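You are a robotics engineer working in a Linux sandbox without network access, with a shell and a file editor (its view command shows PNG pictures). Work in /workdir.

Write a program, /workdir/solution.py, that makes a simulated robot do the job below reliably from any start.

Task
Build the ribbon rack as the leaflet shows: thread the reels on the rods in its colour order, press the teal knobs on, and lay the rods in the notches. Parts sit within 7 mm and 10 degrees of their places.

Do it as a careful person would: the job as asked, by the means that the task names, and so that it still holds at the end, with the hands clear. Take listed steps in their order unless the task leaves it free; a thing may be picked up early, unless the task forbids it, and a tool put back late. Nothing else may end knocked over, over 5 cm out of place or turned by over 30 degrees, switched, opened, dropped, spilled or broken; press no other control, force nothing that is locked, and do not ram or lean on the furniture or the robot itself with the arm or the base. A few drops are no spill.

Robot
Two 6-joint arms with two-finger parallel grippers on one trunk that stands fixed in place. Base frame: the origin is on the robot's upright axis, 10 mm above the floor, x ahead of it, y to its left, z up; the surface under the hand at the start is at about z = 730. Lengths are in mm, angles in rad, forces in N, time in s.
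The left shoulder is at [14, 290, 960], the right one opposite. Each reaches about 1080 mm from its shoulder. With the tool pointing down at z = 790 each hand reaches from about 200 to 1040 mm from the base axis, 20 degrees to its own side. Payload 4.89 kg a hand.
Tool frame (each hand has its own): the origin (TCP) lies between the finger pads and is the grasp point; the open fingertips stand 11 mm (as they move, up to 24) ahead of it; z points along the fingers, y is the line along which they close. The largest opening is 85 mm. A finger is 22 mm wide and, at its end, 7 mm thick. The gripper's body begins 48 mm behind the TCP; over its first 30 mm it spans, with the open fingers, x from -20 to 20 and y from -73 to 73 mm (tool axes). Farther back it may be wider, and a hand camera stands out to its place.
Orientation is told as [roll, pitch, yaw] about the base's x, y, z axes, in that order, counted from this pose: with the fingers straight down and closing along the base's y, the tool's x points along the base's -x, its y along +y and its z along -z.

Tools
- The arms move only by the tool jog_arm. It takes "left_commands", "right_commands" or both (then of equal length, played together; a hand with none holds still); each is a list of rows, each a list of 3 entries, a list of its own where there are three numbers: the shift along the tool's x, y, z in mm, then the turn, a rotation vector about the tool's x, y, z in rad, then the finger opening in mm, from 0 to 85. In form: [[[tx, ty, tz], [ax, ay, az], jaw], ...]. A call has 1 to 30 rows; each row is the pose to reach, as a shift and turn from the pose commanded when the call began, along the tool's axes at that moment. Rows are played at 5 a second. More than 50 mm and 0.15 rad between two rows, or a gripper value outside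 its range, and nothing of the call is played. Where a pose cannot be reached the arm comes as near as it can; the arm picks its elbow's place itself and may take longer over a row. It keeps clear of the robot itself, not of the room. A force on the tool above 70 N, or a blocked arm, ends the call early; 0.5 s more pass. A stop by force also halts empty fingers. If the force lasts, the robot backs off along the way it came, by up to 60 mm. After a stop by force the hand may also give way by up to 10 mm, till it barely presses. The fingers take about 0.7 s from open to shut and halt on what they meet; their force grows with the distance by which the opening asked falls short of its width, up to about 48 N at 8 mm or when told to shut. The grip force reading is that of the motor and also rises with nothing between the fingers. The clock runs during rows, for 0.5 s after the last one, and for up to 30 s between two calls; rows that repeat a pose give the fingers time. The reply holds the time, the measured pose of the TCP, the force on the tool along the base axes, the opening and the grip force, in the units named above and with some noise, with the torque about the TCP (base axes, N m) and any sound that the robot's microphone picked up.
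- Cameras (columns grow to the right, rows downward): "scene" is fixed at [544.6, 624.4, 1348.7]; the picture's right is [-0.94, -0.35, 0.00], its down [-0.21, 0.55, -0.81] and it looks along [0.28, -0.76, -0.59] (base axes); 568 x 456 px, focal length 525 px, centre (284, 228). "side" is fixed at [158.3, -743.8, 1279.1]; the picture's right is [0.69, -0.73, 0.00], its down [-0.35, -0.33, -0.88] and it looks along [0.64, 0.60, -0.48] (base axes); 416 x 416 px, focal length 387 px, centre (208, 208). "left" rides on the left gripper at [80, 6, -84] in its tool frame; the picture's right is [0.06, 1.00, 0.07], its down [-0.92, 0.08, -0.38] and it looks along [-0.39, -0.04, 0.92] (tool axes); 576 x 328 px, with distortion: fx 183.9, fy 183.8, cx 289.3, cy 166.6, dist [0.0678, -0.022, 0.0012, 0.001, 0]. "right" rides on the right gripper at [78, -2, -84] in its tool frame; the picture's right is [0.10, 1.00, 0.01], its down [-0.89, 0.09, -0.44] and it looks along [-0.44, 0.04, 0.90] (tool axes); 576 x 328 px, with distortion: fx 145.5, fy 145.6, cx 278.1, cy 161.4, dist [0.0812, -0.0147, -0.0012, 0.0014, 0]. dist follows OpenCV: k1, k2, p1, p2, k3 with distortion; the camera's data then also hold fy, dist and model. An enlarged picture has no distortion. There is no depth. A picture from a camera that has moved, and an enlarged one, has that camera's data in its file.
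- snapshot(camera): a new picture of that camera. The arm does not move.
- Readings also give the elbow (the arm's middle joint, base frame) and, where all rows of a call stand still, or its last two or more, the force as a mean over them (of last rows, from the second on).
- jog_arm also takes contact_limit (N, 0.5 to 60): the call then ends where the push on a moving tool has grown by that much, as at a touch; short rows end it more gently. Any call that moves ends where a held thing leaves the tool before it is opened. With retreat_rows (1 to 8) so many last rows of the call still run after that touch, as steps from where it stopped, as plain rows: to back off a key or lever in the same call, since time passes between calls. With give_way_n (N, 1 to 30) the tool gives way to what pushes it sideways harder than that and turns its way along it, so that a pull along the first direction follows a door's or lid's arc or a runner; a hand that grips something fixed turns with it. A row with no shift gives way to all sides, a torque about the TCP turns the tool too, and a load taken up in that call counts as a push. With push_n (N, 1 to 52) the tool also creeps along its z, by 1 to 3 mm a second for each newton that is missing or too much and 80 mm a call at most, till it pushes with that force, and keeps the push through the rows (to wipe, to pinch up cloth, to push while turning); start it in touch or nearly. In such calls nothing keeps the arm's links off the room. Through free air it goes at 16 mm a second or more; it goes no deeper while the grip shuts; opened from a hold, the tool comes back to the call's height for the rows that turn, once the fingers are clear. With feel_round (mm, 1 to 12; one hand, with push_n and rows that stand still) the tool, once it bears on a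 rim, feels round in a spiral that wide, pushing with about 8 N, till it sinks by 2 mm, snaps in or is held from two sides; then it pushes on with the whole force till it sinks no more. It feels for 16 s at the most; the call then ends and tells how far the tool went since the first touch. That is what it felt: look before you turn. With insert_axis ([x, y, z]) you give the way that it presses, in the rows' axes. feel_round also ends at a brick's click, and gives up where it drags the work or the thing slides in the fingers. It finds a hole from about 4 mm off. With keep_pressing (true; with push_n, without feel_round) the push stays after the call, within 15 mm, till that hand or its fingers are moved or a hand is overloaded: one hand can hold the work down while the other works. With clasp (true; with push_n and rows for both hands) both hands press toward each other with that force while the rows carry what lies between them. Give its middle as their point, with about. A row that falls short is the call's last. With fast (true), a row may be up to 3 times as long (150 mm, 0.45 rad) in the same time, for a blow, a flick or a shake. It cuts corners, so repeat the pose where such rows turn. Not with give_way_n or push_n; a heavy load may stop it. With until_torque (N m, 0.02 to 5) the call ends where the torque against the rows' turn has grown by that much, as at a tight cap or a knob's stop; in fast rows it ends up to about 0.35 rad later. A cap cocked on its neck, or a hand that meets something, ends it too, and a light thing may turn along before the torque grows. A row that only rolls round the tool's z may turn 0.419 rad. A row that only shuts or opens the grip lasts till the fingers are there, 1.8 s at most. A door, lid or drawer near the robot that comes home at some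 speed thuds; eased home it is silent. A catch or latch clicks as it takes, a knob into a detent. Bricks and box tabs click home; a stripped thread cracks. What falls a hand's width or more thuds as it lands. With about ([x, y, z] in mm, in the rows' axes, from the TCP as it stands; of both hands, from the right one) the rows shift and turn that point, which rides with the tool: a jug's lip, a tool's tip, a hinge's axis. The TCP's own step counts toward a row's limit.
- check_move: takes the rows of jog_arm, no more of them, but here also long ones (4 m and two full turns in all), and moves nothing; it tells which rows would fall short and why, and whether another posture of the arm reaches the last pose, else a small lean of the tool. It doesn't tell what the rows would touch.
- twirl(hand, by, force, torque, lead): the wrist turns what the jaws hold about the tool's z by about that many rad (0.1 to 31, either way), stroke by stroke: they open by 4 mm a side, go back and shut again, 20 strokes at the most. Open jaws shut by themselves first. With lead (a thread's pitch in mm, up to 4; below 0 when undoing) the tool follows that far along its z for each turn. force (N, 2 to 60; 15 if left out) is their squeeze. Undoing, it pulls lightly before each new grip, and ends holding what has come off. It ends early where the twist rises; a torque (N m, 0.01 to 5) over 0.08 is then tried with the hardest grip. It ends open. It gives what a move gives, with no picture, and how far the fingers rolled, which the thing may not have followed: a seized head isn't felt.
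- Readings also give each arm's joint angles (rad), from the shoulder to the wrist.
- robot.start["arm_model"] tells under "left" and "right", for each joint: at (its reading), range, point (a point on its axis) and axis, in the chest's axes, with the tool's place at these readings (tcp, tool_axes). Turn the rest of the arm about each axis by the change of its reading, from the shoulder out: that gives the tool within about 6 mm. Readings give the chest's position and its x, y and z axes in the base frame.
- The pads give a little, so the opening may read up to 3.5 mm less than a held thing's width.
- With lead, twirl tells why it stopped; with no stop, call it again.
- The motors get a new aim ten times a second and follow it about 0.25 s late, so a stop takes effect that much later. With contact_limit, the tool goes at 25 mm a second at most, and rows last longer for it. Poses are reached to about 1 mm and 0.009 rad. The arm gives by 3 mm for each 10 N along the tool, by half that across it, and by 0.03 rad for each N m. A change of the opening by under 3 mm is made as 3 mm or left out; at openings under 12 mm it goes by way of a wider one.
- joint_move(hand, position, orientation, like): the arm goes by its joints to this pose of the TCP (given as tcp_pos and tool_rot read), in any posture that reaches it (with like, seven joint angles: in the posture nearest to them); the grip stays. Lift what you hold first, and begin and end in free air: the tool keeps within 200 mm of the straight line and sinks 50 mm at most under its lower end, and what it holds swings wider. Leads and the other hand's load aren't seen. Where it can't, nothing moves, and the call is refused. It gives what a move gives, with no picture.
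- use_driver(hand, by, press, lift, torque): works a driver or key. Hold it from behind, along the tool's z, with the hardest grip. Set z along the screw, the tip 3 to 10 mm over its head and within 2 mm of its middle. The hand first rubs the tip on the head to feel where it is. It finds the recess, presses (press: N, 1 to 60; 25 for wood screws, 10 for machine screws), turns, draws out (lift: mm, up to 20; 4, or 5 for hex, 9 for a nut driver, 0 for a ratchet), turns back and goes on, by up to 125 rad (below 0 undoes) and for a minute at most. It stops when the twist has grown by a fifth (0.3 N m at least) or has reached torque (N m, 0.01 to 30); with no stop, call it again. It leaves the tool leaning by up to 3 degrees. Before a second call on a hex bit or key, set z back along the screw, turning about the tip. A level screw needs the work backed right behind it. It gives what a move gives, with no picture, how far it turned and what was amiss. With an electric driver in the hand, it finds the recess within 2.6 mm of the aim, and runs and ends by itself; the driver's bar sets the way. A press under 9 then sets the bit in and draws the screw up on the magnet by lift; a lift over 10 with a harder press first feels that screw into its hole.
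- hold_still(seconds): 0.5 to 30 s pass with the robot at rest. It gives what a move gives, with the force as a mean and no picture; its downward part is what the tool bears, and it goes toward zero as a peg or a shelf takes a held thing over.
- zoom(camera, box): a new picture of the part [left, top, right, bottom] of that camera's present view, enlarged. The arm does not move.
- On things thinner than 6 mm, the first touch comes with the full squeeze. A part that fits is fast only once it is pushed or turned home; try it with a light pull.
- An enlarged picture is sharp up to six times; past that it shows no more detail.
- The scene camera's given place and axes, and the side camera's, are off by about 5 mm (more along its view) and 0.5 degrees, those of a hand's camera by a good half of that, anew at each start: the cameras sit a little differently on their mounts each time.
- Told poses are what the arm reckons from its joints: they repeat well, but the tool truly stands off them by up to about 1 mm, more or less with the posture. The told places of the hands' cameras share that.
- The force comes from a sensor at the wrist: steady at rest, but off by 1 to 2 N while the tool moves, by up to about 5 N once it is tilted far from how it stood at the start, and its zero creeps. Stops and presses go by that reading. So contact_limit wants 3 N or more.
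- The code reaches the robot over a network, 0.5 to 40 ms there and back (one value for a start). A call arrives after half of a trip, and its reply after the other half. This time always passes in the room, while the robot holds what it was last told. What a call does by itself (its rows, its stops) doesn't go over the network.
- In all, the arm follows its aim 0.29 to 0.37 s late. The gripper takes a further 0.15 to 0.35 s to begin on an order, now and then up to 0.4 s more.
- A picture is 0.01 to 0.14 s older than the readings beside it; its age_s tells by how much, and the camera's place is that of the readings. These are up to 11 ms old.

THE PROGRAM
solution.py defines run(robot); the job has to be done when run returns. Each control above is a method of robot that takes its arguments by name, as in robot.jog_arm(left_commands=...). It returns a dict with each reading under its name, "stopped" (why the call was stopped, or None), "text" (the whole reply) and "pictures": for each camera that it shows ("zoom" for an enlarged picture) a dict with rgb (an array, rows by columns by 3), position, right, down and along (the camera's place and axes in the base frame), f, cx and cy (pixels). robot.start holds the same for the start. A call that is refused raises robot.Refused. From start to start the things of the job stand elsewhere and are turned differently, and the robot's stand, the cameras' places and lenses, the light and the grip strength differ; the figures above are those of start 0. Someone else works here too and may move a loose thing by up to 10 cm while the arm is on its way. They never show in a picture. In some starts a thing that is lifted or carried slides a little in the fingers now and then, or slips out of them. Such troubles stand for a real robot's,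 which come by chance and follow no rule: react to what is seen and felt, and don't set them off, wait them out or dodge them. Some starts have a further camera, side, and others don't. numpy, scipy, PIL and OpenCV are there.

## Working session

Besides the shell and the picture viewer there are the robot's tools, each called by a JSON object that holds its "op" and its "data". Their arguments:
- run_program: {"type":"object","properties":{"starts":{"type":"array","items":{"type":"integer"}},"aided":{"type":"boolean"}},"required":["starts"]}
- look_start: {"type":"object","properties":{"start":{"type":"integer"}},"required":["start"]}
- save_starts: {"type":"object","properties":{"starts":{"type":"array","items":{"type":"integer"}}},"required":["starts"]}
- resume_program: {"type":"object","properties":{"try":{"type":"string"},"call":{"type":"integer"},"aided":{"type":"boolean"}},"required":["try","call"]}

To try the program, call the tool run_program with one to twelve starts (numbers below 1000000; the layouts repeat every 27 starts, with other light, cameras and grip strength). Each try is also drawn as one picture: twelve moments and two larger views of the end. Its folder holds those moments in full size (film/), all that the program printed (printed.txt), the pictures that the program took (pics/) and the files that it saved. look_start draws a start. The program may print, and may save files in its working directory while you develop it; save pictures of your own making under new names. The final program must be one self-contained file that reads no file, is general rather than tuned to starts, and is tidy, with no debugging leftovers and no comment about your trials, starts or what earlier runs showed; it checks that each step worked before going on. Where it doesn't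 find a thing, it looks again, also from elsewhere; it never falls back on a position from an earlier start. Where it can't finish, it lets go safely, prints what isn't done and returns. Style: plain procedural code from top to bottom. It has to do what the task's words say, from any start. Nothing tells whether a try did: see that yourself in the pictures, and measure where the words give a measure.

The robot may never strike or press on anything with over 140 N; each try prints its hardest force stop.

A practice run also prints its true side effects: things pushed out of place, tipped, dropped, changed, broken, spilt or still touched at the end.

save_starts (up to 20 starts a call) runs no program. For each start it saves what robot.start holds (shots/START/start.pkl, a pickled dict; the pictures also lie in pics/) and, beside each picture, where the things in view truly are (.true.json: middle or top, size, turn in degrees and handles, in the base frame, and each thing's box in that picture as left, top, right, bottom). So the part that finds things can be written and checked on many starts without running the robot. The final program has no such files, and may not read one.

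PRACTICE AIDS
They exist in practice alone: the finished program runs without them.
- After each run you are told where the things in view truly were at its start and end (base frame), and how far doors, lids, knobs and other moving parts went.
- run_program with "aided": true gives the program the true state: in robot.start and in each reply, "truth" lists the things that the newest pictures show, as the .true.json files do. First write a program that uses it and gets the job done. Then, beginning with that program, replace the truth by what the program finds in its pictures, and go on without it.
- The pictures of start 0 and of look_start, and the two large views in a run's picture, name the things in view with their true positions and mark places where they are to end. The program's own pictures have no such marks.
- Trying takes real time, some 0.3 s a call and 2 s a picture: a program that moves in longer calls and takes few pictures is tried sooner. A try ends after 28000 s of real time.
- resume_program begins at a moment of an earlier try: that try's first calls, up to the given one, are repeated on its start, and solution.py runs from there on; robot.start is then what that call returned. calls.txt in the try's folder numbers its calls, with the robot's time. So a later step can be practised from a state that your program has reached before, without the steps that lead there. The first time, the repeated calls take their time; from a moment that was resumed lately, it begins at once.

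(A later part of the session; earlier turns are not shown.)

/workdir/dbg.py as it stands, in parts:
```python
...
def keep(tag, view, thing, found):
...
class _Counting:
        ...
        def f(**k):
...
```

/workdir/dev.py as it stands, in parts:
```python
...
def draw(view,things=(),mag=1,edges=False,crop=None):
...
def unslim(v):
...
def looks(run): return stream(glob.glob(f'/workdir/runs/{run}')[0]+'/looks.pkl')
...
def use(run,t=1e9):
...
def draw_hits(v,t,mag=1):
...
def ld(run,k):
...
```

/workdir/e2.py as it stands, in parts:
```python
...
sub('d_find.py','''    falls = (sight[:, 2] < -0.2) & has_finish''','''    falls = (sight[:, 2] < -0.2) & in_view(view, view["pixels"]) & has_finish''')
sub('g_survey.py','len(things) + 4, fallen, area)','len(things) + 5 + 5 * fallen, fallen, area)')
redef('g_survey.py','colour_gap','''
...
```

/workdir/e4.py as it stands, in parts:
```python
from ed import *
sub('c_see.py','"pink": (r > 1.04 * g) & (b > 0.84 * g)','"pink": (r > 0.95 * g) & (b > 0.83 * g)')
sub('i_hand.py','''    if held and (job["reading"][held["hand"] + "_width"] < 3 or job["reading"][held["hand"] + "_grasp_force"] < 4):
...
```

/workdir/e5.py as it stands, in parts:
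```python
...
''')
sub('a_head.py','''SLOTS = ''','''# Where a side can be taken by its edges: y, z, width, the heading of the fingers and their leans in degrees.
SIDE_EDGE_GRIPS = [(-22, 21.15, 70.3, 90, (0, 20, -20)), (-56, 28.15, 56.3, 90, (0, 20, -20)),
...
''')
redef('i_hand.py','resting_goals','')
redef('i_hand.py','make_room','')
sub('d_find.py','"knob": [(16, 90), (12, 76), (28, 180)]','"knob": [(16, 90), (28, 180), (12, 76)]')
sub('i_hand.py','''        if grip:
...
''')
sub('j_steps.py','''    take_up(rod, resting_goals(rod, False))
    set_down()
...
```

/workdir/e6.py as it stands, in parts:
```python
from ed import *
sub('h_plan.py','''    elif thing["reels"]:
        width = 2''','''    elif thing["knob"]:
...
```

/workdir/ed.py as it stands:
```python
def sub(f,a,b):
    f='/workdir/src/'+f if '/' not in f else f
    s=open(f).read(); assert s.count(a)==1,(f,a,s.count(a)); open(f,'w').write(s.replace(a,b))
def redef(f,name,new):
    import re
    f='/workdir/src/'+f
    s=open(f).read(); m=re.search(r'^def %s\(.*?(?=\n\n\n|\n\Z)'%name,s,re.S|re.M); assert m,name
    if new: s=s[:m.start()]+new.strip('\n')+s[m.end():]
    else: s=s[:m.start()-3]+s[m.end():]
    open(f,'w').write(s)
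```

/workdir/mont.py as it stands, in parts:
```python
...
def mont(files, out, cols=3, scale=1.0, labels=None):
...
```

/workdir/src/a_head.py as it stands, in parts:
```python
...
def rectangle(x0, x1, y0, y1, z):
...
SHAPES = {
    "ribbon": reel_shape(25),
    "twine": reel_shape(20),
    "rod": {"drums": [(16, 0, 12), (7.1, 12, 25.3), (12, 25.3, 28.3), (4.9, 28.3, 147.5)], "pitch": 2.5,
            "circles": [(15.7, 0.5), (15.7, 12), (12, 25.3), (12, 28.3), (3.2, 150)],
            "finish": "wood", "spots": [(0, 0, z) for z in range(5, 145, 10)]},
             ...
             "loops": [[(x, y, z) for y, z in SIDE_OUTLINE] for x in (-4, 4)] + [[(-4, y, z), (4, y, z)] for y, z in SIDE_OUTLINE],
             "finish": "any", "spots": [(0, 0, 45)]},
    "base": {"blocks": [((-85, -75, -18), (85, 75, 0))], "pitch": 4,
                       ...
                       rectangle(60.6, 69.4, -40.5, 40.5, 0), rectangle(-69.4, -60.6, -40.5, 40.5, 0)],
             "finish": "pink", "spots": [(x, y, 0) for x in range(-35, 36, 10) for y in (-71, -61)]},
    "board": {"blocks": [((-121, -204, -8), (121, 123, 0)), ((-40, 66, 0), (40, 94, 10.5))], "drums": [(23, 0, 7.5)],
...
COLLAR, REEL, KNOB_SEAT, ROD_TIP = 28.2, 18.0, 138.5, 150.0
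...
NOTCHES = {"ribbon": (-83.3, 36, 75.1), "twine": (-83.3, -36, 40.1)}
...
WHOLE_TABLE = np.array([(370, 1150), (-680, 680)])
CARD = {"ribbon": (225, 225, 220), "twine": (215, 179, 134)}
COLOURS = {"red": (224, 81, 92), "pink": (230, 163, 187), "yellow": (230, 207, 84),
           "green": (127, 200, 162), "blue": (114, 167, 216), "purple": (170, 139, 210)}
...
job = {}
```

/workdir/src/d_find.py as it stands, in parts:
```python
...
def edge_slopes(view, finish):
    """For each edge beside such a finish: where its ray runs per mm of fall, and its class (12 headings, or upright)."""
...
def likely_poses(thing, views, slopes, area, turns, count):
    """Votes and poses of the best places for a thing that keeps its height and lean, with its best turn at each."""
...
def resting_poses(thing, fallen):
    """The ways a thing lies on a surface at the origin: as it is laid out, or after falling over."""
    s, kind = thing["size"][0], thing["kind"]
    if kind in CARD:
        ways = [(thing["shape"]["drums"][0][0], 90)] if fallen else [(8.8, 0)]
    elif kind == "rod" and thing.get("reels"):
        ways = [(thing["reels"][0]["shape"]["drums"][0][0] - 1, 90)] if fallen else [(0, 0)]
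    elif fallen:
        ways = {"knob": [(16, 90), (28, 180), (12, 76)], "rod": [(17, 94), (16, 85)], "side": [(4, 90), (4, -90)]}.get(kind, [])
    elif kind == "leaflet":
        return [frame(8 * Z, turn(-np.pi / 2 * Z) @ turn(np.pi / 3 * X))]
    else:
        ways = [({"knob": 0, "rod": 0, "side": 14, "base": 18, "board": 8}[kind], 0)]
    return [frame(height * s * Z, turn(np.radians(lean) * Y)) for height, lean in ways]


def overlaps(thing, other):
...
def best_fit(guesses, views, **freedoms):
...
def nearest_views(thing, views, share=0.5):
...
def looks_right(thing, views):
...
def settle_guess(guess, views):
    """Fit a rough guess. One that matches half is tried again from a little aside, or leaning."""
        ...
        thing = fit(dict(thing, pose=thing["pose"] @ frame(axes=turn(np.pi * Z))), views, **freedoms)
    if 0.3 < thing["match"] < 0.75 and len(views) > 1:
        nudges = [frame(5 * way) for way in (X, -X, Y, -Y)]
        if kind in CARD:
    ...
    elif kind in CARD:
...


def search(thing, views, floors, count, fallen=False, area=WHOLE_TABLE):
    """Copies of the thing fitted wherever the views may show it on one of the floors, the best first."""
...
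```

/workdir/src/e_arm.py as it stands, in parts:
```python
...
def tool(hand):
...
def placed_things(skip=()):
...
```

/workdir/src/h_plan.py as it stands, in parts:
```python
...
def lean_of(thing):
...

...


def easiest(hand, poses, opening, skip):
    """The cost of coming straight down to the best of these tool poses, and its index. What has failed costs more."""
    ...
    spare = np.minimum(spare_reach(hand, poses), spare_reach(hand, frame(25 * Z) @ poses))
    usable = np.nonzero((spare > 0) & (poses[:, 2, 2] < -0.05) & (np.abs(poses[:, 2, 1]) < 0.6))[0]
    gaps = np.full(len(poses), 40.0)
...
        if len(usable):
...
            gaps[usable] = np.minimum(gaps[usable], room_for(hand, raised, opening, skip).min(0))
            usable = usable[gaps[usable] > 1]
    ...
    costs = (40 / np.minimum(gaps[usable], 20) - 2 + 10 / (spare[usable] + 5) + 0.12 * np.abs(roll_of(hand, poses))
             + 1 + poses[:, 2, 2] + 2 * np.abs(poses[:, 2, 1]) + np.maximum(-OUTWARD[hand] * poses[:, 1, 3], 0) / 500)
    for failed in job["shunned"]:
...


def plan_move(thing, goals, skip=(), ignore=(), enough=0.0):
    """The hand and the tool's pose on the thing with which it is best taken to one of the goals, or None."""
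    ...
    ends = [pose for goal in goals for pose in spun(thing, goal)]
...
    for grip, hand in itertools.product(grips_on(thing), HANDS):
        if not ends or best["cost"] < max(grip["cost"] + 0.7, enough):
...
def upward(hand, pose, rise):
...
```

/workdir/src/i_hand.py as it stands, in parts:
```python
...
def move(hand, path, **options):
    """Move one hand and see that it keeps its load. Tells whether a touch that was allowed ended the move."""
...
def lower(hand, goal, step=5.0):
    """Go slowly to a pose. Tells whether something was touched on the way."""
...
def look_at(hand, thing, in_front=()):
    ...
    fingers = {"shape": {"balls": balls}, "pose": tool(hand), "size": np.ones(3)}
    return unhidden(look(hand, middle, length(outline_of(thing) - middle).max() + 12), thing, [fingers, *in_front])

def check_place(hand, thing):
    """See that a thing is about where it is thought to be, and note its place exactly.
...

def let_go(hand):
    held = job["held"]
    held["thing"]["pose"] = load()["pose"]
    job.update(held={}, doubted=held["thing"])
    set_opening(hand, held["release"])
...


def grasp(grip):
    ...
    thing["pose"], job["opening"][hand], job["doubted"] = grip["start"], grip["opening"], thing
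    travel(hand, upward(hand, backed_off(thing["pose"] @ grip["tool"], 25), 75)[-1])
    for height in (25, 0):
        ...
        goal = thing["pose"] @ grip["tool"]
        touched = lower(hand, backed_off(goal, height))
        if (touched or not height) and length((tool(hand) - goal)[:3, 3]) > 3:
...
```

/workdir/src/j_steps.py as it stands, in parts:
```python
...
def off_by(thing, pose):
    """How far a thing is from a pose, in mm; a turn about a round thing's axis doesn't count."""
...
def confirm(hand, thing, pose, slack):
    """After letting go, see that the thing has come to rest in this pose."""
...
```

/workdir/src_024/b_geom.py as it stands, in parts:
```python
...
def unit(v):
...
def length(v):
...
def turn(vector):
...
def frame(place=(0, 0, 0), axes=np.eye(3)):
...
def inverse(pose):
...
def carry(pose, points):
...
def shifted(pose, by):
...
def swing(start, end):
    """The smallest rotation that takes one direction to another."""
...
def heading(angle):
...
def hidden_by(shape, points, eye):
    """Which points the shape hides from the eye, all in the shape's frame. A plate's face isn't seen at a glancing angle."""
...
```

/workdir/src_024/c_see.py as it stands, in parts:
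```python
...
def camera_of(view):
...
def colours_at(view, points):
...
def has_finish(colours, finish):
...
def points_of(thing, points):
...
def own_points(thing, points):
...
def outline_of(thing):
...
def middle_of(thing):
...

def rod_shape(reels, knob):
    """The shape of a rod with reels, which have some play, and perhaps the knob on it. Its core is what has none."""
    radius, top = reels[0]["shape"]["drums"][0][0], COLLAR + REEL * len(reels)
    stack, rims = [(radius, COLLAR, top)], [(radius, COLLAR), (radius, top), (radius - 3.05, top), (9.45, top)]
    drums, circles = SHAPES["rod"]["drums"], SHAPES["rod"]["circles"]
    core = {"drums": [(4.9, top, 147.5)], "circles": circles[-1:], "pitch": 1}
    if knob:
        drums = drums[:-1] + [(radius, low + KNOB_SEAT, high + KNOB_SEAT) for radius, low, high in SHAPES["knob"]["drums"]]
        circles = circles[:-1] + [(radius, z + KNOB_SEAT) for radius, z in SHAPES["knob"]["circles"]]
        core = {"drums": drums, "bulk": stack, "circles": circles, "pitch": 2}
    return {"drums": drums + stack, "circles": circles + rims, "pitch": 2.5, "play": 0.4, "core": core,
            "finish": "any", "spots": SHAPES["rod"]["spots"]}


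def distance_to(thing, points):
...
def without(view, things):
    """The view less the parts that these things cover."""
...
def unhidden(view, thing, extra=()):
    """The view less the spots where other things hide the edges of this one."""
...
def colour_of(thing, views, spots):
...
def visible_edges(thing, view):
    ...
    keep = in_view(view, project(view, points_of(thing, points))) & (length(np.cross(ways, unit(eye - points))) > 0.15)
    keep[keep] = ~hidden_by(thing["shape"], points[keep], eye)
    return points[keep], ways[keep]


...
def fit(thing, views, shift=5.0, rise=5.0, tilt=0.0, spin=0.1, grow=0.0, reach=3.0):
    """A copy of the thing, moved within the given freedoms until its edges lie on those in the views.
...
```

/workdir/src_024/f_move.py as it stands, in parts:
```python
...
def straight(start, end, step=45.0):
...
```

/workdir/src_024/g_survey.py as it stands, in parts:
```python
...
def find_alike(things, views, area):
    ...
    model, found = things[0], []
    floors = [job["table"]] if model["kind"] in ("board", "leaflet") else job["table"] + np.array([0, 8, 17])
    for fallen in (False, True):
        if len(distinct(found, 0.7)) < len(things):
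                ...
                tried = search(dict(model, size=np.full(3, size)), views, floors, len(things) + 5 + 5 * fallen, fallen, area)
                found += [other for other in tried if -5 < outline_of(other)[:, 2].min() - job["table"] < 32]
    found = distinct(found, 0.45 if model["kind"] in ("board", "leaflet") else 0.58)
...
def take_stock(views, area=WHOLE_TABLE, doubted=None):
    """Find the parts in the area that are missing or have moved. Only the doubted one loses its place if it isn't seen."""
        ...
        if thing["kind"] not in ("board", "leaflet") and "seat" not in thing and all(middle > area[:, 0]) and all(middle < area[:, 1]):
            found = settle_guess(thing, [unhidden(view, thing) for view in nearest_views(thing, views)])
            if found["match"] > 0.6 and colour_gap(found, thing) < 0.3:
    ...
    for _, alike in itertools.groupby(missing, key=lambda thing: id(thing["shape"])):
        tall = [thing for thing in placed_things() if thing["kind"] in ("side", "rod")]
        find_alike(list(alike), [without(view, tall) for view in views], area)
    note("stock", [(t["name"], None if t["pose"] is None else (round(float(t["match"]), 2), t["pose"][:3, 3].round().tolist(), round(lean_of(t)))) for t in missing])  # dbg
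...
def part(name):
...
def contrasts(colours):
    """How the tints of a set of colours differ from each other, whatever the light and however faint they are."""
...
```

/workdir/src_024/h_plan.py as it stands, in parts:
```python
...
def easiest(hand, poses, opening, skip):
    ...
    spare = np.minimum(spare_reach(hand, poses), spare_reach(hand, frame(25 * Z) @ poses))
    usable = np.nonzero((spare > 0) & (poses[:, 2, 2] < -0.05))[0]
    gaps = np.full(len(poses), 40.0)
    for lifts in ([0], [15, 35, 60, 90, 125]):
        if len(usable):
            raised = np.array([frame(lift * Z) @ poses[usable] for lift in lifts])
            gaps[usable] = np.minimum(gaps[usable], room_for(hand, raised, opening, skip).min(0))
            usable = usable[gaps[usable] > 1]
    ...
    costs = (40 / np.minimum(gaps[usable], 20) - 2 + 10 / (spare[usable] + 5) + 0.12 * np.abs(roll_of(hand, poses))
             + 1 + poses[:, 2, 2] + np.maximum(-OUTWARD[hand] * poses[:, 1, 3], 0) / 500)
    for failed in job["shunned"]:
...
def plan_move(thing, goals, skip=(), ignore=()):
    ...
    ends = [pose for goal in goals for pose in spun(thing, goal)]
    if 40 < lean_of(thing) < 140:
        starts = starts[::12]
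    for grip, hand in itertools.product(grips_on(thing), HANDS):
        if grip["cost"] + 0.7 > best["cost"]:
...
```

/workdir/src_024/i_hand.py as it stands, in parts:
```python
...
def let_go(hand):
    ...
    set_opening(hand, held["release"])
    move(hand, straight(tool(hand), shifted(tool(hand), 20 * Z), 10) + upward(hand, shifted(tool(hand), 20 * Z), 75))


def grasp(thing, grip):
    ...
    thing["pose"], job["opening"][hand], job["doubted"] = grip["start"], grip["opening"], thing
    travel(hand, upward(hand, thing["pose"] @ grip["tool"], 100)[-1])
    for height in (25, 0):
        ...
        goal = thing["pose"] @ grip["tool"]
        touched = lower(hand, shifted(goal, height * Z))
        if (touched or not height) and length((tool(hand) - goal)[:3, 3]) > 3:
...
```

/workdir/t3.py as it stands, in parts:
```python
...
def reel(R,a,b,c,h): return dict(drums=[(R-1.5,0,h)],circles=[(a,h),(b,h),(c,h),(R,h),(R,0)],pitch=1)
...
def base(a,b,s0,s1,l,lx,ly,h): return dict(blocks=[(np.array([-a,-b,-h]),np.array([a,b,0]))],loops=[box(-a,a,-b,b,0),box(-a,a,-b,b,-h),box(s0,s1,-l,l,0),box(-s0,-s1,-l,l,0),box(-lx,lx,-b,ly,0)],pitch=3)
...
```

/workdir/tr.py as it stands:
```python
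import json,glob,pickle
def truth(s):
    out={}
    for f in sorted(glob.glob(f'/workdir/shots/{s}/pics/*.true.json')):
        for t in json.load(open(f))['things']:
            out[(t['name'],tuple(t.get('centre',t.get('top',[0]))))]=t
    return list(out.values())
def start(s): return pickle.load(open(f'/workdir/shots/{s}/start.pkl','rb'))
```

```bash
cd /workdir && cat > e7.py <<'EOF'
from ed import *
sub('h_plan.py','''def easiest(''','''def backed_off(poses, rise):
    """Tool poses so much higher, after the fingers have first slid off along their pads."""
    raised = poses.copy()
    raised[..., :3, 3] += min(rise, 25) * unit(Z - poses[..., 2:3, 1] * poses[..., :3, 1]) + max(rise - 25, 0) * Z
    return raised


def easiest(''')
sub('h_plan.py','''(spare > 0) & (poses[:, 2, 2] < -0.05))[0]''','''(spare > 0) & (poses[:, 2, 2] < -0.05) & (np.abs(poses[:, 2, 1]) < 0.6))[0]''')
sub('h_plan.py','''    for lifts in ([0], [15, 35, 60, 90, 125]):
        if len(usable):
            raised = np.array([frame(lift * Z) @ poses[usable] for lift in lifts])
''','''    for lifts, slides in (([0], []), ([15, 35, 60, 90, 125], [25, 55])):
        if len(usable):
            raised = np.array([frame(lift * Z) @ poses[usable] for lift in lifts] + [backed_off(poses[usable], s) for s in slides])
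''')
sub('i_hand.py','''    move(hand, straight(tool(hand), shifted(tool(hand), 20 * Z), 10) + upward(hand, shifted(tool(hand), 20 * Z), 75))
''','''    move(hand, straight(tool(hand), backed_off(tool(hand), 25), 10) + upward(hand, backed_off(tool(hand), 25), 70))
''')
sub('i_hand.py','''upward(hand, thing["pose"] @ grip["tool"], 100)[-1])''','''upward(hand, backed_off(thing["pose"] @ grip["tool"], 25), 75)[-1])''')
sub('i_hand.py','''lower(hand, shifted(goal, height * Z))''','''lower(hand, backed_off(goal, height))''')
sub('h_plan.py','''    if 40 < lean_of(thing) < 140:
        starts = starts[::12] + [pose @ frame(axes=turn(np.pi * X)) for pose in starts[::12] if thing["kind"] in CARD]
''','''    if thing["kind"] in CARD and lean_of(thing) > 40:
        starts += [pose @ frame(axes=turn(np.pi * X)) for pose in starts]
''')
sub('h_plan.py','''             + 1 + poses[:, 2, 2] + np''','''             + 1 + poses[:, 2, 2] + 2 * np.abs(poses[:, 2, 1]) + np''')
sub('j_steps.py','''        let_go(hand)
        confirm(hand, rod''','''        let_go(hand)
        check_place(hand, base)
        confirm(hand, rod''')
EOF
python e7.py
cat > t34.py <<'EOF'
from dev import *
def note(*a): pass
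ims=[]
for s in (25,27,28,29,31,33,34,35,36):
    run='025_start%d'%s
    t0=[float(l.split()[0]) for l in open(f'runs/{run}/log.txt') if 'TROUBLE the twine rod' in l][0]
    k=min(int(f.split('around')[1][:-4]) for f in glob.glob(f'runs/{run}/around*') if int(f.split('around')[1][:-4])>t0)
    V=ld(run,'around%d'%k); rod=part('twine rod'); base=part('base'); p0=rod['pose']
    take_stock(V,np.add.outer(middle_of(rod)[:2],(-170,170)),rod)
    seat=base['pose']@frame(base['size']*NOTCHES['twine'],turn(np.pi/2*Y))
    if rod['pose'] is None: print(s,len(V),'none')
    else:
        g=plan_move(rod,[seat]); print(s,len(V),round(fit(rod,[unhidden(v,rod) for v in V],reach=1)['match'],2),middle_of(rod),round(lean_of(rod)),'off',off_by(rod,seat).round(1),(inverse(seat)@rod['pose'])[:3,3],g and round(g['cost']))
    ims.append(draw(V[1],[rod],1,crop=(carry(p0,80*Z),400)))
mont(ims[:6],'v/a.png',3)
EOF
python t34.py
```

```text
stock [('twine rod', None)]
25 3 none
stock [('base', (0.8, [792.0, -141.0, 747.0], 0)), ('twine rod', None)]
27 3 none
stock [('base', None), ('twine rod', None)]
28 3 none
stock [('base', None)]
29 3 0.66 [837.9  -96.11 806.32] 88 off 10.0 [-1.31  3.36  1.29] 12
stock [('base', None), ('twine rod', (0.63, [777.0, -74.0, 749.0], 1))]
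31 3 0.52 [775.17 -73.83 830.33] 1 off 146.5 [41.37 25.55 98.31] None
stock [('twine rod', None)]
33 3 none
stock [('base', (0.69, [650.0, 71.0, 761.0], 0)), ('twine rod', (0.59, [641.0, -67.0, 768.0], 90))]
34 3 0.53 [722.62 -61.37 767.06] 90 off 279.7 [ 33.26 111.4  -33.96] 5
stock [('twine rod', (0.63, [806.0, 30.0, 752.0], 90))]
35 3 0.51 [796.74 110.7  751.72] 90 off 210.5 [ 36.48 131.32 158.17] None
stock [('base', None)]
36 3 0.9 [610.41  61.88 788.69] 91 off 7.4 [-0.44  6.17 -0.58] 23
```

View /workdir/v/a.png

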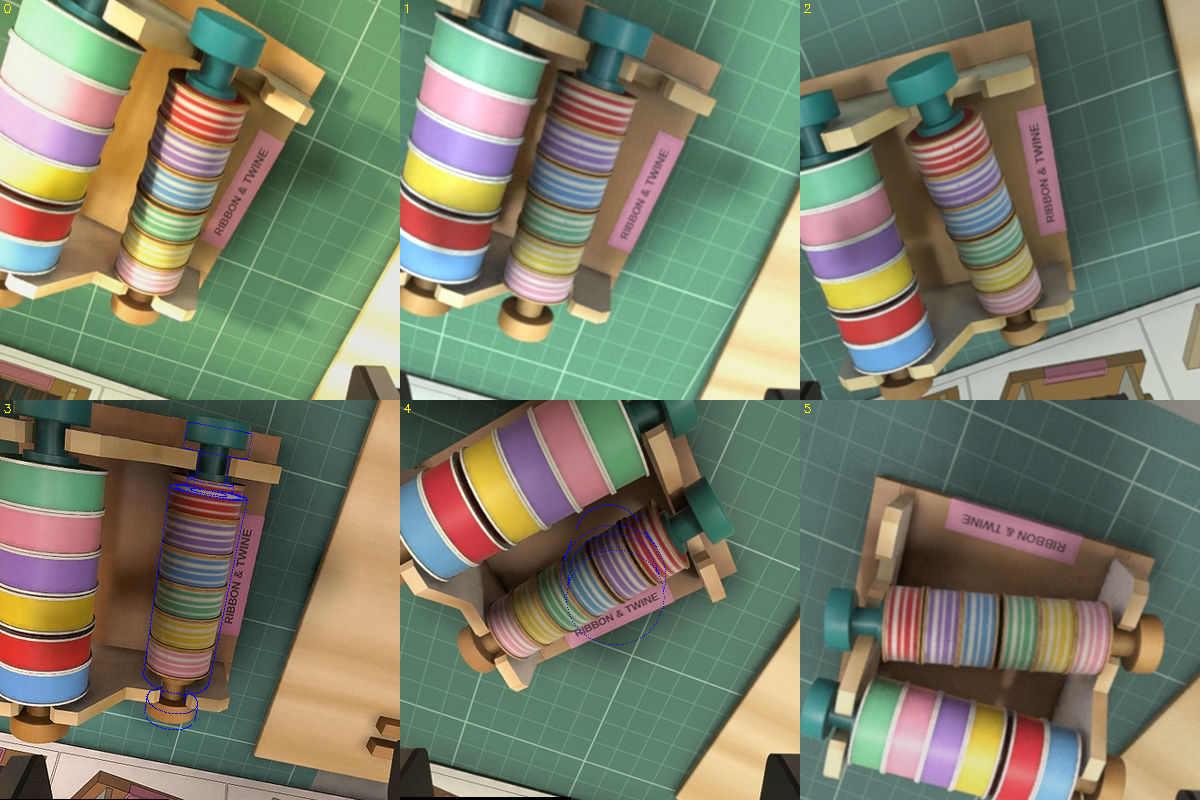

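```bash
cd /workdir && cat > t35.py <<'EOF'
from dev import *
for s in (27,28,29,31,34,36):
    run='025_start%d'%s
    t0=[float(l.split()[0]) for l in open(f'runs/{run}/log.txt') if 'TROUBLE the twine rod' in l][0]
    k=min(int(f.split('around')[1][:-4]) for f in glob.glob(f'runs/{run}/around*') if int(f.split('around')[1][:-4])>t0)
    V=ld(run,'around%d'%k); base=part('base'); W=[unhidden(v,base) for v in V]
    f=fit(base,W,reach=4,shift=15,rise=15); print(s,round(f['match'],2),(f['pose']-base['pose'])[:3,3],[colour_of(f,[v],f['shape']['spots']) for v in W],looks_right(f,W))
EOF
python t35.py; grep -B9 -A22 -m1 "TROUBLE the base" runs/025_start27/log.txt | sed 's/  */ /g' | cut -c1-110; grep -E "stock|kit" runs/025_start42/log.txt | sed "s/.*\(('twine rod'[^)]*)\).*/\1/" | cut -c1-100 | head -4
```

```text
27 0.62 [-1.51 -0.2   0.57] [array([194., 134., 159.]), array([205., 144., 170.]), array([202., 145., 170.])] True
28 0.54 [ 0.41 -2.59  0.27] [array([177., 124., 141.]), array([168., 118., 134.]), array([199., 148., 164.])] True
29 0.36 [-1.31  0.38 -1.31] [array([100.5,  63.5,  68.5]), array([56., 51., 49.]), array([38. , 45.5, 40.5])] True
31 0.43 [ 1.64 -0.35  0.44] [array([76. , 61.5, 59. ]), array([80.5, 75. , 67.5]), array([87. , 81.5, 78.5])] True
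34 0.6 [ 0.6  -0.41 -1.1 ] [array([102.,  62.,  70.]), array([114. ,  72.5,  81. ]), array([113.,  72.,  80.])] True
36 0.55 [ 0.04 -0.18 -0.96] [array([63. , 55.5, 54.5]), array([56.5, 55. , 54.5]), array([66.5, 73.5, 56. ])] True
 158.1 STEP seat_side ((65, 0, 0),) 0 call 155
 158.1 take first side left 4.03 [948.66 136.5 749.95] 0.51 -0.0
 167.3 place first side 0.85 [-0.31 -0.15 -0.05]
 171.3 place first side 0.73 [ 0.09 -0.03 -0.01]
 174.6 width 7.6 7.73 93.6 [ 0.23 -0.13 -0.52]
 184.6 slipped? 0.66 0.74
 184.6 load first side 0.66 [-0.16 -0.03 -0.26] [ 0.03 0.23 -0.04]
 184.6 aside? 0.45 0.45
 184.6 place base 0.45 [ 1.88 2.11 -0.05]
 184.6 TROUBLE the base is not where it was expected
 184.6 STEP seat_side ((65, 0, 0),) 1 call 167
 207.0 stock []
 218.5 slipped? 0.67 0.78
 218.5 load first side 0.78 [ 0.02 -0.35 -1.8 ] [ 0.17 -1.15 0.2 ]
 218.5 aside? 0.59 0.39
 218.5 place base 0.59 [ 0.37 1.57 -0.05]
 226.6 stop stopped in row 11 (left hand): the force on the tool changed by as much as was asked; the 
 226.6 in [-0.34 0.38 12.46] [1.2, 0.0, -0.5]
 233.3 stop stopped in row 4 (left hand): it sank and bears again, or is held from two sides; the comm
 233.3 felt [ 2.69 -3.33 -0.8 ] [0.8, 0.1, 0.5]
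 236.5 aside? 0.4 0.53
 236.5 place base 0.4 [ 2.62 -2.08 -0.04]
 236.5 aside? 0.23 0.72
 236.5 place first side 0.72 [ 2.85 -2.98 0. ]
 236.5 TROUBLE the first side is not in its place
 236.5 STEP seat_side ((65, 0, 0),) 2 call 199
 259.3 stock []
 259.3 STEP find_hidden () 0 call 218
 259.3 STEP thread_reel ('ribbon',) 0 call 218
 259.3 take blue ribbon reel right 0.3 [ 831.42 -332.35 746.4 ] 0.32 0.0
 266.1 place blue ribbon reel 0.62 [ 1.4 -0.93 -0.06]
 270.0 place blue ribbon reel 0.91 [ 0.64 -0.24 -0.11]
  40.0 kit 980.19 739.19 0.99
('twine rod', None)
('twine rod', None)
('twine rod', None)
```

```bash
cd /workdir && cat > t36.py <<'EOF'
from dev import *
V=ld('025_start42',2); rod=part('twine rod'); P=np.array([637,445,750.])
tall=[t for t in placed_things() if t['kind'] in('side','rod')]
T=search(rod,[without(v,tall) for v in V],job['table']+np.array([0,8,17]),11,True)
for t in T[:5]: print(round(t['match'],2),middle_of(t),round(lean_of(t)),colour_of(t,nearest_views(t,V),t['shape']['spots']),(outline_of(t)[:,2].min()-job['table']).round(1))
t=min(T,key=lambda t:length(middle_of(t)-P)-20*t['match']); vs=nearest_views(dict(t,pose=shifted(t['pose'],P-middle_of(t))),V)
mont([draw(v,[t],1,crop=(P,400)) for v in vs[:3]],'v/a.png',3)
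EOF
python t36.py
```

```text
0.5 [900.26  96.77 746.01] 93 [223.  207.5 187. ] -5.7
0.45 [902.21   2.82 745.58] 92 [213. 199. 180.] -7.0
0.44 [905.81 -91.55 744.45] 92 [204. 190. 169.] -7.8
0.44 [901.5   15.81 747.85] 93 [224. 210. 189.] -4.1
0.43 [ 902.83 -126.34  754.45] 94 [209. 195. 176.] 3.7
```

View /workdir/v/a.png

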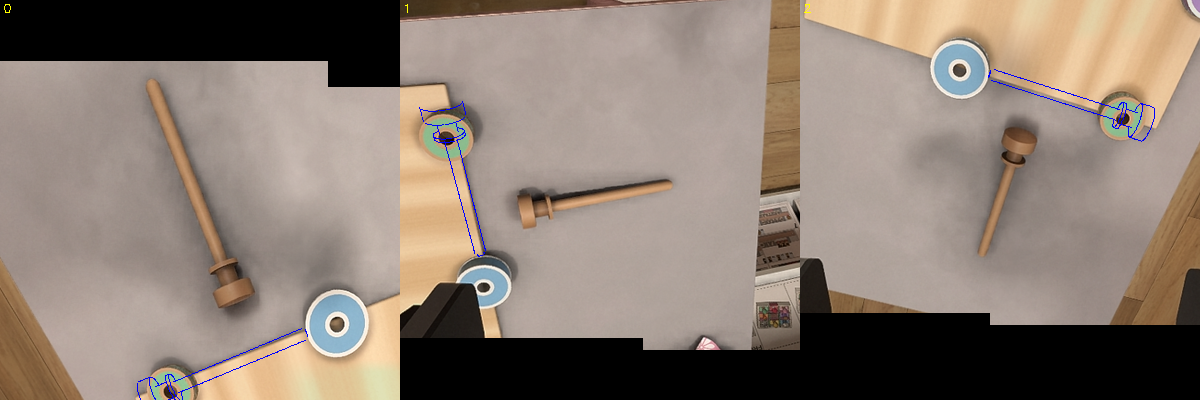

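```bash
cd /workdir && cat > t37.py <<'EOF'
from dev import *
for k in (1,2):
    V=ld('025_start42',k)
    if k==1: use('025_start42',45)
    rod=part('twine rod'); P=np.array([637,445,750.])
    tall=[t for t in placed_things() if t['kind'] in('side','rod')]; V=[without(v,tall) for v in V]
    sl=[edge_slopes(v,'wood') for v in V]
    for rest,fl in itertools.product(resting_poses(rod,True)[:1],job['table']+np.array([0,8])):
        G=likely_poses(dict(rod,pose=shifted(rest,fl*Z)),V,sl,WHOLE_TABLE,np.radians(np.arange(0,360,4)),60)
        print(k,[round(float(g[0]),3) for g in G[:20:4]],[(i,round(float(g[0]),3),round(settle_guess(dict(rod,pose=g[1]),V)['match'],2)) for i,g in enumerate(G) if length(middle_of(dict(rod,pose=g[1]))-P)<25])
EOF
python t37.py; python lk.py 025_start27 184.6:base 218.5:base 236.5:base
```

```text
1 [0.067, 0.064, 0.059, 0.052, 0.049] [(20, 0.048, np.float64(0.79)), (51, 0.025, np.float64(0.28))]
1 [0.059, 0.05, 0.047, 0.043, 0.042] []
2 [0.069, 0.06, 0.056, 0.051, 0.05] [(13, 0.051, np.float64(0.8))]
2 [0.054, 0.049, 0.045, 0.041, 0.037] [(55, 0.024, np.float64(0.27))]
```

View /workdir/v/a.png

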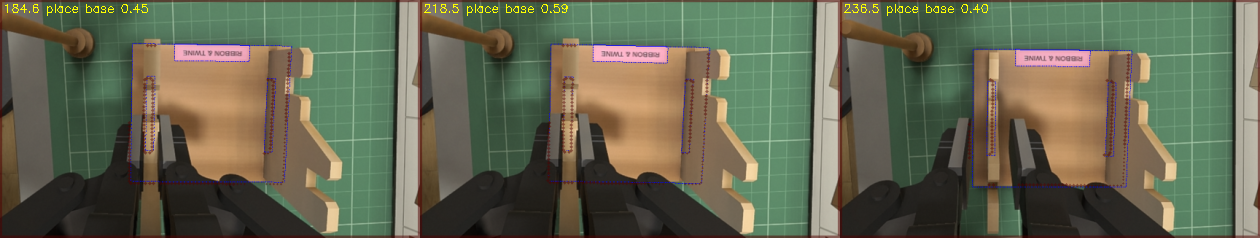

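```bash
cd /workdir && head -3 runs/025_start27/log.txt | cut -c1-150; grep "place base" runs/025_start27/log.txt | sed 's/  */ /g' | paste - - -; cat > t38.py <<'EOF'
from dev import *
run='025_start27'; use(run); ims=[]
for l in looks(run):
    if l['thing']['kind']=='base' and l['time']<240:
        v=unslim(l['view']); t=l['found']
        f=best_fit([dict(t,pose=shifted(t['pose'],dz*Z)) for dz in (-4,0,4)],[v],shift=5,rise=8)
        g=fit(f,[v],shift=5,rise=8,tilt=.05)
        print(l['time'],v['hand'],t['pose'][:3,3],round(t['match'],2),'| rise',round(f['match'],2),f['pose'][:3,3],'| tilt',round(g['match'],2),g['pose'][:3,3],np.degrees(g['pose'][:2,2]))
        if abs(l['time']-184.6)<1: ims=[draw_hits(v,t,1),draw_hits(v,g,1)]
mont(ims,'v/a.png',2)
EOF
python t38.py; grep -h " kit " runs/025_*/log.txt | paste - - - -
```

```text
   0.0 STEP survey () 0 call None
  41.8 calibrated 12 61 0.12 [-0.   -1.32 -4.14 -6.33 -1.76 -3.   -1.33  0.26  4.02  7.25  2.77  3.44]
  41.8 kit 965.95 728.65 0.94
 145.8 place base 0.78 [-1.42 -1.38 0.09]	 158.1 place base 0.84 [-0.76 1.31 0.01]	 184.6 place base 0.45 [ 1.88 2.11 -0.05]
 218.5 place base 0.59 [ 0.37 1.57 -0.05]	 236.5 place base 0.4 [ 2.62 -2.08 -0.04]	 745.8 place base 0.85 [0.02 0.54 0.04]
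 779.5 place base 0.56 [ 1.42 -0.09 0.04]		
145.8 right [ 788.99 -141.07  746.15] 0.78 | rise 0.8 [ 789.07 -140.98  746.48] | tilt 0.78 [ 789.04 -140.92  746.69] [-0.23 -0.  ]
158.1 right [ 788.23 -139.77  746.15] 0.84 | rise 0.84 [ 788.24 -139.75  746.19] | tilt 0.84 [ 788.19 -139.67  746.49] [-0.35  0.06]
184.6 left [ 790.11 -137.66  746.1 ] 0.45 | rise 0.47 [ 790.25 -137.65  745.48] | tilt 0.48 [ 790.31 -137.65  745.83] [0.47 0.16]
218.5 left [ 789.94 -137.63  747.35] 0.59 | rise 0.52 [ 790.28 -137.58  745.4 ] | tilt 0.49 [ 790.39 -137.62  746.09] [0.83 0.15]
236.5 left [ 792.56 -139.71  747.31] 0.4 | rise 0.67 [ 793.65 -139.81  745.07] | tilt 0.66 [ 793.67 -139.79  745.11] [0.16 0.13]
  38.8 kit 1002.35 732.16 0.96	  41.8 kit 965.95 728.65 0.94	  40.5 kit 936.22 738.83 0.97	  41.0 kit 1001.84 744.4 0.99
  39.9 kit 927.42 738.52 0.99	  42.5 kit 979.08 733.31 0.97	  42.4 kit 961.27 745.41 0.92	  42.2 kit 973.75 744.41 0.96
  40.7 kit 981.2 745.26 0.7	  41.6 kit 977.0 731.19 0.96	  38.9 kit 952.49 733.86 0.99	  40.0 kit 980.19 739.19 0.99
```

View /workdir/v/a.png

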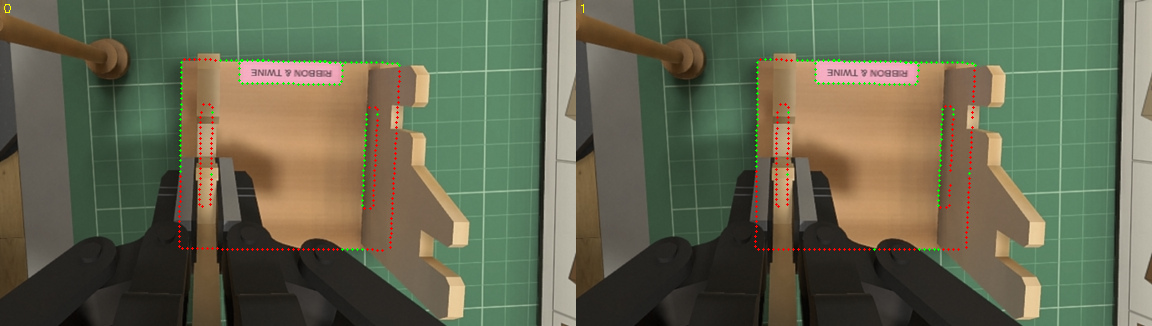

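```bash
cd /workdir && cat > e8.py <<'EOF'
from ed import *
redef('c_see.py','unhidden','''
def among_others(view, thing, extra=()):
    """The view, knowing of the other things that may hide parts of this one."""
    eye, middle = camera_of(view)[:3, 3], middle_of(thing)
    shares = np.linspace(0, 1, 20)
    sight, girth = eye + np.outer(shares, middle - eye), shares * length(outline_of(thing) - middle).max() + 20
    others = [other for other in placed_things([thing["name"]]) + list(extra) if other["kind"] != "board"]
    return dict(view, others=[other for other in others if (distance_to(other, sight) < girth).any()])


def behind_others(view, points):
    eye = camera_of(view)[:3, 3]
    hidden, ranges = np.zeros(len(points), bool), length(eye - points)
    for other in view.get("others", ()):
        open_rays, along = np.nonzero(~hidden)[0], np.full(len(points), 3.0)
        for _ in range(16):
            if len(open_rays):
                gaps = distance_to(other, (points + (eye - points) * (along / ranges)[:, None])[open_rays])
                hidden[open_rays] = gaps < 0.2
                along[open_rays] += np.maximum(gaps, 2)
                open_rays = np.nonzero(~hidden & (along < ranges))[0]
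    return hidden
''')
sub('c_see.py','''    keep[keep] = ~hidden_by(thing["shape"], points[keep], eye)
''','''    keep[keep] = ~hidden_by(thing["shape"], points[keep], eye)
    keep[keep] = ~behind_others(view, points_of(thing, points[keep]))
''')
sub('i_hand.py','return unhidden(look','return among_others(look')
sub('g_survey.py','[unhidden(view, thing)','[among_others(view, thing)')
redef('c_see.py','rod_shape','''
def rod_shape(reels, knob):
    """The shape of a rod with reels, which have some play, and perhaps the knob on it. Its core is what has none."""
    radius, top = reels[0]["shape"]["drums"][0][0], COLLAR + REEL * len(reels)
    stack, rims = [(radius, COLLAR, top)], [(radius, COLLAR), (radius, top), (radius - 3.05, top), (9.45, top)]
    drums, circles = SHAPES["rod"]["drums"], SHAPES["rod"]["circles"]
    core = {"drums": [(4.9, top, 147.5)], "circles": circles[-1:], "pitch": 1}
    if knob:
        drums = drums[:-1] + [(radius, low + KNOB_SEAT, high + KNOB_SEAT) for radius, low, high in SHAPES["knob"]["drums"]]
        circles = circles[:-1] + [(radius, z + KNOB_SEAT) for radius, z in SHAPES["knob"]["circles"]]
        core = {"drums": drums, "bulk": stack, "circles": circles, "pitch": 2}
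    return {"drums": drums + stack, "circles": circles + rims, "pitch": 2.5, "play": 0.4, "core": core,
            "body": "any", "finish": "teal" if knob else "any", "spots": rectangle(-5, 5, -5, 5, KNOB_SEAT + 25)}
''')
sub('a_head.py','''"finish": "any", "spots": [(0, 0, 45)]''','''"body": "wood", "finish": "any", "spots": [(0, 0, 45)]''')
sub('a_head.py','''"finish": "pink", "spots"''','''"body": "wood", "finish": "pink", "spots"''')
sub('d_find.py','''ways = [(thing["reels"][0]["shape"]["drums"][0][0] - 1, 90)] if fallen else [(0, 0)]''',
'''ways = [(radius - 1, 90), (radius - 8, 80), (radius + 20, 100)] if fallen else [(0, 0)]''')
sub('d_find.py','''    elif kind == "rod" and thing.get("reels"):
''','''    elif thing.get("reels"):
        radius = thing["reels"][0]["shape"]["drums"][0][0]
''')
redef('d_find.py','search','''
def rough_fit(guess, views):
    views = nearest_views(guess, views)[:3]
    thing = fit(guess, views, reach=5, shift=15, rise=15, tilt=0.2)
    return dict(thing, match=thing["match"] * (1 if looks_right(thing, views) else 0.5))


def search(thing, views, floors, count, fallen=False, area=WHOLE_TABLE):
    """Copies of the thing fitted wherever the views may show it on one of the floors, the best first."""
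    slopes = [edge_slopes(view, thing["shape"].get("body", thing["shape"]["finish"])) for view in views]
    votes, found = [], []
    for rest, floor in itertools.product(resting_poses(thing, fallen), floors):
        turns = {"board": np.arange(0, 360, 2), "leaflet": np.arange(-40, 40, 1.5)}.get(thing["kind"], np.arange(0, 360, 4))
        if "loops" not in thing["shape"] and abs(rest[2, 2]) > 0.99:
            turns = [0.0]
        votes += likely_poses(dict(thing, pose=shifted(rest, floor * Z)), views, slopes, area, np.radians(turns), count + 30)
    guesses = (dict(thing, pose=pose) for _, pose in sorted(votes, key=lambda vote: -vote[0])[:250])
    guesses = (guess for guess in guesses if not any(overlaps(guess, other) for other in placed_things([thing["name"]])))
    if fallen:
        guesses = sorted((rough_fit(guess, views) for guess in guesses), key=lambda guess: -guess["match"])
    for guess in guesses:
        if not any(overlaps(guess, other) for other in found if other["match"] > 0.75):
            found.append(settle_guess(guess, views))
        if len(found) == count:
            break
    return sorted(found, key=lambda other: -other["match"])
''')
sub('g_survey.py','''    floors = [job["table"]] if model["kind"] in ("board", "leaflet") else job["table"] + np.array([0, 8, 17])
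''','''    floors = job["table"] + np.array([0] if model["kind"] in ("board", "leaflet") else [0, 8, 17])
    if model.get("knob"):
        floors = job["table"] + np.arange(0, 100, 9)
''')
sub('g_survey.py','''if -5 < outline_of(other)[:, 2].min() - job["table"] < 32]''','''if floors[0] - 5 < outline_of(other)[:, 2].min() < floors[-1] + 15]''')
sub('g_survey.py','''        tall = [thing for thing in placed_things() if thing["kind"] in ("side", "rod")]
''','''        tall = [thing for thing in placed_things() if thing["kind"] in ("side", "rod")]
''')
EOF
python e8.py
cat > t34.py <<'EOF'
from dev import *
TR={25:[791,-43,801],27:[804,-126,808],28:[820,22,803],29:[844,-96,803],31:[806,-86,800],33:[743,-27,816],34:[679,75,810],35:[689,118,807],36:[619,59,788]}
for s in TR:
    run='025_start%d'%s
    t0=[float(l.split()[0]) for l in open(f'runs/{run}/log.txt') if 'TROUBLE the twine rod' in l][0]
    k=min(int(f.split('around')[1][:-4]) for f in glob.glob(f'runs/{run}/around*') if int(f.split('around')[1][:-4])>t0)
    V=ld(run,'around%d'%k); rod=part('twine rod'); base=part('base'); p0=rod['pose']; t0=time.time()
    take_stock(V,np.add.outer(middle_of(rod)[:2],(-170,170)),rod)
    seat=base['pose']@frame(base['size']*NOTCHES['twine'],turn(np.pi/2*Y))
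    if rod['pose'] is None: print(s,len(V),'none')
    else:
        g=plan_move(rod,[seat]); print(s,base['pose'][:2,3],points_of(rod,75*Z)-TR[s],round(lean_of(rod)),'off',off_by(rod,seat).round(1),g and round(g['cost']),round(time.time()-t0),'s')
for k in (1,2):
    V=ld('025_start42',k); t0=time.time()
    if k==1: use('025_start42',45)
    take_stock(V); print(round(time.time()-t0))
EOF
python t34.py
```

```text
stock [('twine rod', (0.7, [864.0, -43.0, 790.0], 81))]
25 [775.85 -70.24] [-0.91 -1.22  0.63] 81 off 34.2 24 18 s
stock [('twine rod', (0.9, [876.0, -131.0, 808.0], 90))]
27 [ 792.55 -141.21] [-0.64  0.26  0.81] 90 off 33.6 None 20 s
stock [('twine rod', (0.63, [723.0, -42.0, 841.0], 95))]
28 [807.62  -3.49] [-102.83    5.41   31.21] 95 off 184.4 5 19 s
stock []
29 [ 837.64 -131.91] [2.1  0.1  2.57] 88 off 7.1 7 1 s
stock [('twine rod', (0.9, [862.0, -132.0, 789.0], 80))]
31 [778.94 -96.43] [0.36 0.14 0.9 ] 80 off 33.4 25 20 s
stock [('twine rod', (0.84, [766.0, -114.0, 832.0], 98))]
33 [768.99 -36.21] [  4.63 -16.57   6.04] 98 off 172.6 38 17 s
stock [('twine rod', (0.84, [721.0, 16.0, 800.0], 79))]
34 [650.42  71.31] [-0.73 -0.54  3.84] 79 off 38.6 29 19 s
stock [('twine rod', (0.76, [708.0, 20.0, 791.0], 85))]
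35 [711.07 108.66] [  6.04 -25.69  -9.32] 85 off 172.9 None 17 s
stock []
36 [598.96  31.25] [-1.12  0.25  0.69] 91 off 1.9 9 1 s
stock [('twine rod', (0.8, [640.0, 372.0, 755.0], 95))]
14
stock [('twine rod', (0.81, [640.0, 372.0, 755.0], 95))]
13
```

```bash
cd /workdir && cat > e9.py <<'EOF'
from ed import *
sub('d_find.py','''    if 0.3 < thing["match"] < 0.75 and len(views) > 1:
''','''    if thing.get("knob"):
        ends = [np.eye(4), frame((KNOB_SEAT + 28) * Z, turn(np.pi * X))]
        guesses = [dict(thing, pose=thing["pose"] @ end @ frame(slide * Z)) for end in ends for slide in range(-18, 19, 6)]
        thing = max((rough_fit(guess, views) for guess in guesses), key=lambda other: other["match"])
    elif 0.3 < thing["match"] < 0.75 and len(views) > 1:
''')
EOF
python e9.py; sed -i '/^for k in (1,2)/,$d' t34.py; python t34.py
```

```text
stock [('twine rod', (0.8, [864.0, -43.0, 791.0], 81))]
25 [775.85 -70.24] [-0.95 -1.43  1.06] 81 off 34.5 25 23 s
stock [('twine rod', (0.89, [876.0, -130.0, 808.0], 90))]
27 [ 792.55 -141.21] [-0.62  0.35  0.62] 90 off 33.4 None 24 s
stock [('twine rod', (0.65, [723.0, -56.0, 841.0], 95))]
28 [807.62  -3.49] [-102.15   -8.03   31.46] 95 off 189.4 5 26 s
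stock [('twine rod', (0.72, [759.0, -218.0, 764.0], 88))]
29 [ 837.64 -131.91] [  -9.71 -125.67  -36.55] 88 off 226.0 None 27 s
stock [('twine rod', (0.9, [862.0, -132.0, 789.0], 80))]
31 [778.94 -96.43] [0.35 0.14 0.97] 80 off 33.5 25 27 s
stock [('twine rod', (0.89, [725.0, 42.0, 810.0], 85))]
33 [768.99 -36.21] [ 0.5  -1.13  1.14] 85 off 35.9 38 24 s
stock [('twine rod', (0.86, [628.0, 149.0, 804.0], 93))]
34 [650.42  71.31] [-8.19 14.1  -9.88] 93 off 175.5 22 24 s
stock [('twine rod', (0.75, [708.0, 21.0, 790.0], 82))]
35 [711.07 108.66] [  5.21 -26.26  -6.62] 82 off 172.9 None 22 s
stock []
36 [598.96  31.25] [-1.11  0.24  0.73] 91 off 2.0 9 2 s
```

```bash
cd /workdir && cat > e10.py <<'EOF'
from ed import *
redef('d_find.py','looks_right','''
def order_shown(rod, view):
    """How well the colours along a loaded rod's flank agree with those of its reels, from -1 to 1."""
    eye, radius = own_points(rod, camera_of(view)[:3, 3]), rod["reels"][0]["shape"]["drums"][0][0]
    flank = radius * heading(np.arctan2(eye[1], eye[0]) + np.linspace(-0.6, 0.6, 25)) + np.outer(np.linspace(2, 16, 25), Z)
    seen = [colours_at(view, points_of(rod, flank + (COLLAR + k * REEL) * Z)).sum(0) / 25 for k in range(len(rod["reels"]))]
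    return (contrasts(seen) * contrasts([COLOURS[reel["colour"]] for reel in rod["reels"]])).sum()


def looks_right(thing, views):
    if views and thing.get("knob") and thing["pose"][2, 2] < 0.9:
        return np.median([order_shown(thing, view) for view in views]) > 0.7
    return bool(views) and has_finish(colour_of(thing, views, thing["shape"]["spots"]), thing["shape"]["finish"])
''')
EOF
python e10.py; sed -i "s/g and round(g\['cost'\]),/g and round(g['cost']),np.array([order_shown(rod,v) for v in V]),/" t34.py; python t34.py
```

```text
stock [('twine rod', (0.8, [864.0, -43.0, 791.0], 81))]
25 [775.85 -70.24] [-0.95 -1.43  1.06] 81 off 34.5 25 [0.99 0.96 0.98] 22 s
stock [('twine rod', (0.89, [876.0, -130.0, 808.0], 90))]
27 [ 792.55 -141.21] [-0.62  0.35  0.62] 90 off 33.4 None [0.99 0.99 0.99] 25 s
stock [('twine rod', None)]
28 3 none
stock [('twine rod', None)]
29 3 none
stock [('twine rod', (0.9, [862.0, -132.0, 789.0], 80))]
31 [778.94 -96.43] [0.35 0.14 0.97] 80 off 33.5 25 [1.   0.99 0.99] 26 s
stock [('twine rod', (0.89, [725.0, 42.0, 810.0], 85))]
33 [768.99 -36.21] [ 0.5  -1.13  1.14] 85 off 35.9 38 [0.99 0.99 0.99] 22 s
stock [('twine rod', (0.85, [721.0, 16.0, 800.0], 79))]
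34 [650.42  71.31] [-0.74 -0.54  3.84] 79 off 38.6 29 [0.98 0.98 0.99] 23 s
stock [('twine rod', (0.9, [679.0, 190.0, 804.0], 87))]
35 [711.07 108.66] [-0.7  -0.26  1.16] 87 off 36.4 None [0.99 1.   0.99] 21 s
stock []
36 [598.96  31.25] [-1.11  0.24  0.73] 91 off 2.0 9 [1.   0.99 0.99] 2 s
```

```bash
cd /workdir; cat > t39.py <<'EOF'
from dev import *
ims=[]
for s,a,b in ((28,[855,24,797],[769,19,812]),(29,[878,-95,803],[788,-98,803])):
    run='025_start%d'%s
    t0=[float(l.split()[0]) for l in open(f'runs/{run}/log.txt') if 'TROUBLE the twine rod' in l][0]
    k=min(int(f.split('around')[1][:-4]) for f in glob.glob(f'runs/{run}/around*') if int(f.split('around')[1][:-4])>t0)
    V=ld(run,'around%d'%k); rod=part('twine rod'); d=unit(np.subtract(b,a)*1.)
    rod['pose']=frame(a-d*37.2*rod['size'][0],swing(Z,d))
    tall=[t for t in placed_things(['twine rod']) if t['kind'] in('side','rod')]
    for nm,W in (('plain',V),('without',[without(v,tall) for v in V]),('among',[among_others(v,rod) for v in V])):
        f=rough_fit(rod,W); g=settle_guess(rod,W); print(s,nm,len(nearest_views(rod,W)),round(f['match'],2),off_by(f,rod['pose']).round(1),round(g['match'],2),off_by(g,rod['pose']).round(1),np.array([order_shown(f,v) for v in W]))
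    ims+=[draw(v,[rod],1,crop=(middle_of(rod),330)) for v in V]
mont(ims,'v/a.png',3)
EOF
python t39.py
```

```text
28 plain 3 0.83 1.7 0.84 2.0 [0.99 0.99 0.99]
28 without 1 0.78 2.1 0.78 2.1 [0.92 0.96 0.99]
28 among 3 0.85 1.7 0.87 2.0 [0.99 0.99 0.99]
29 plain 3 0.75 5.4 0.74 6.4 [0.99 0.99 0.99]
29 without 0 0.0 0.0 0.0 18.0 [0.82 0.99 0.69]
29 among 3 0.82 5.3 0.79 5.3 [0.99 0.99 0.99]
```

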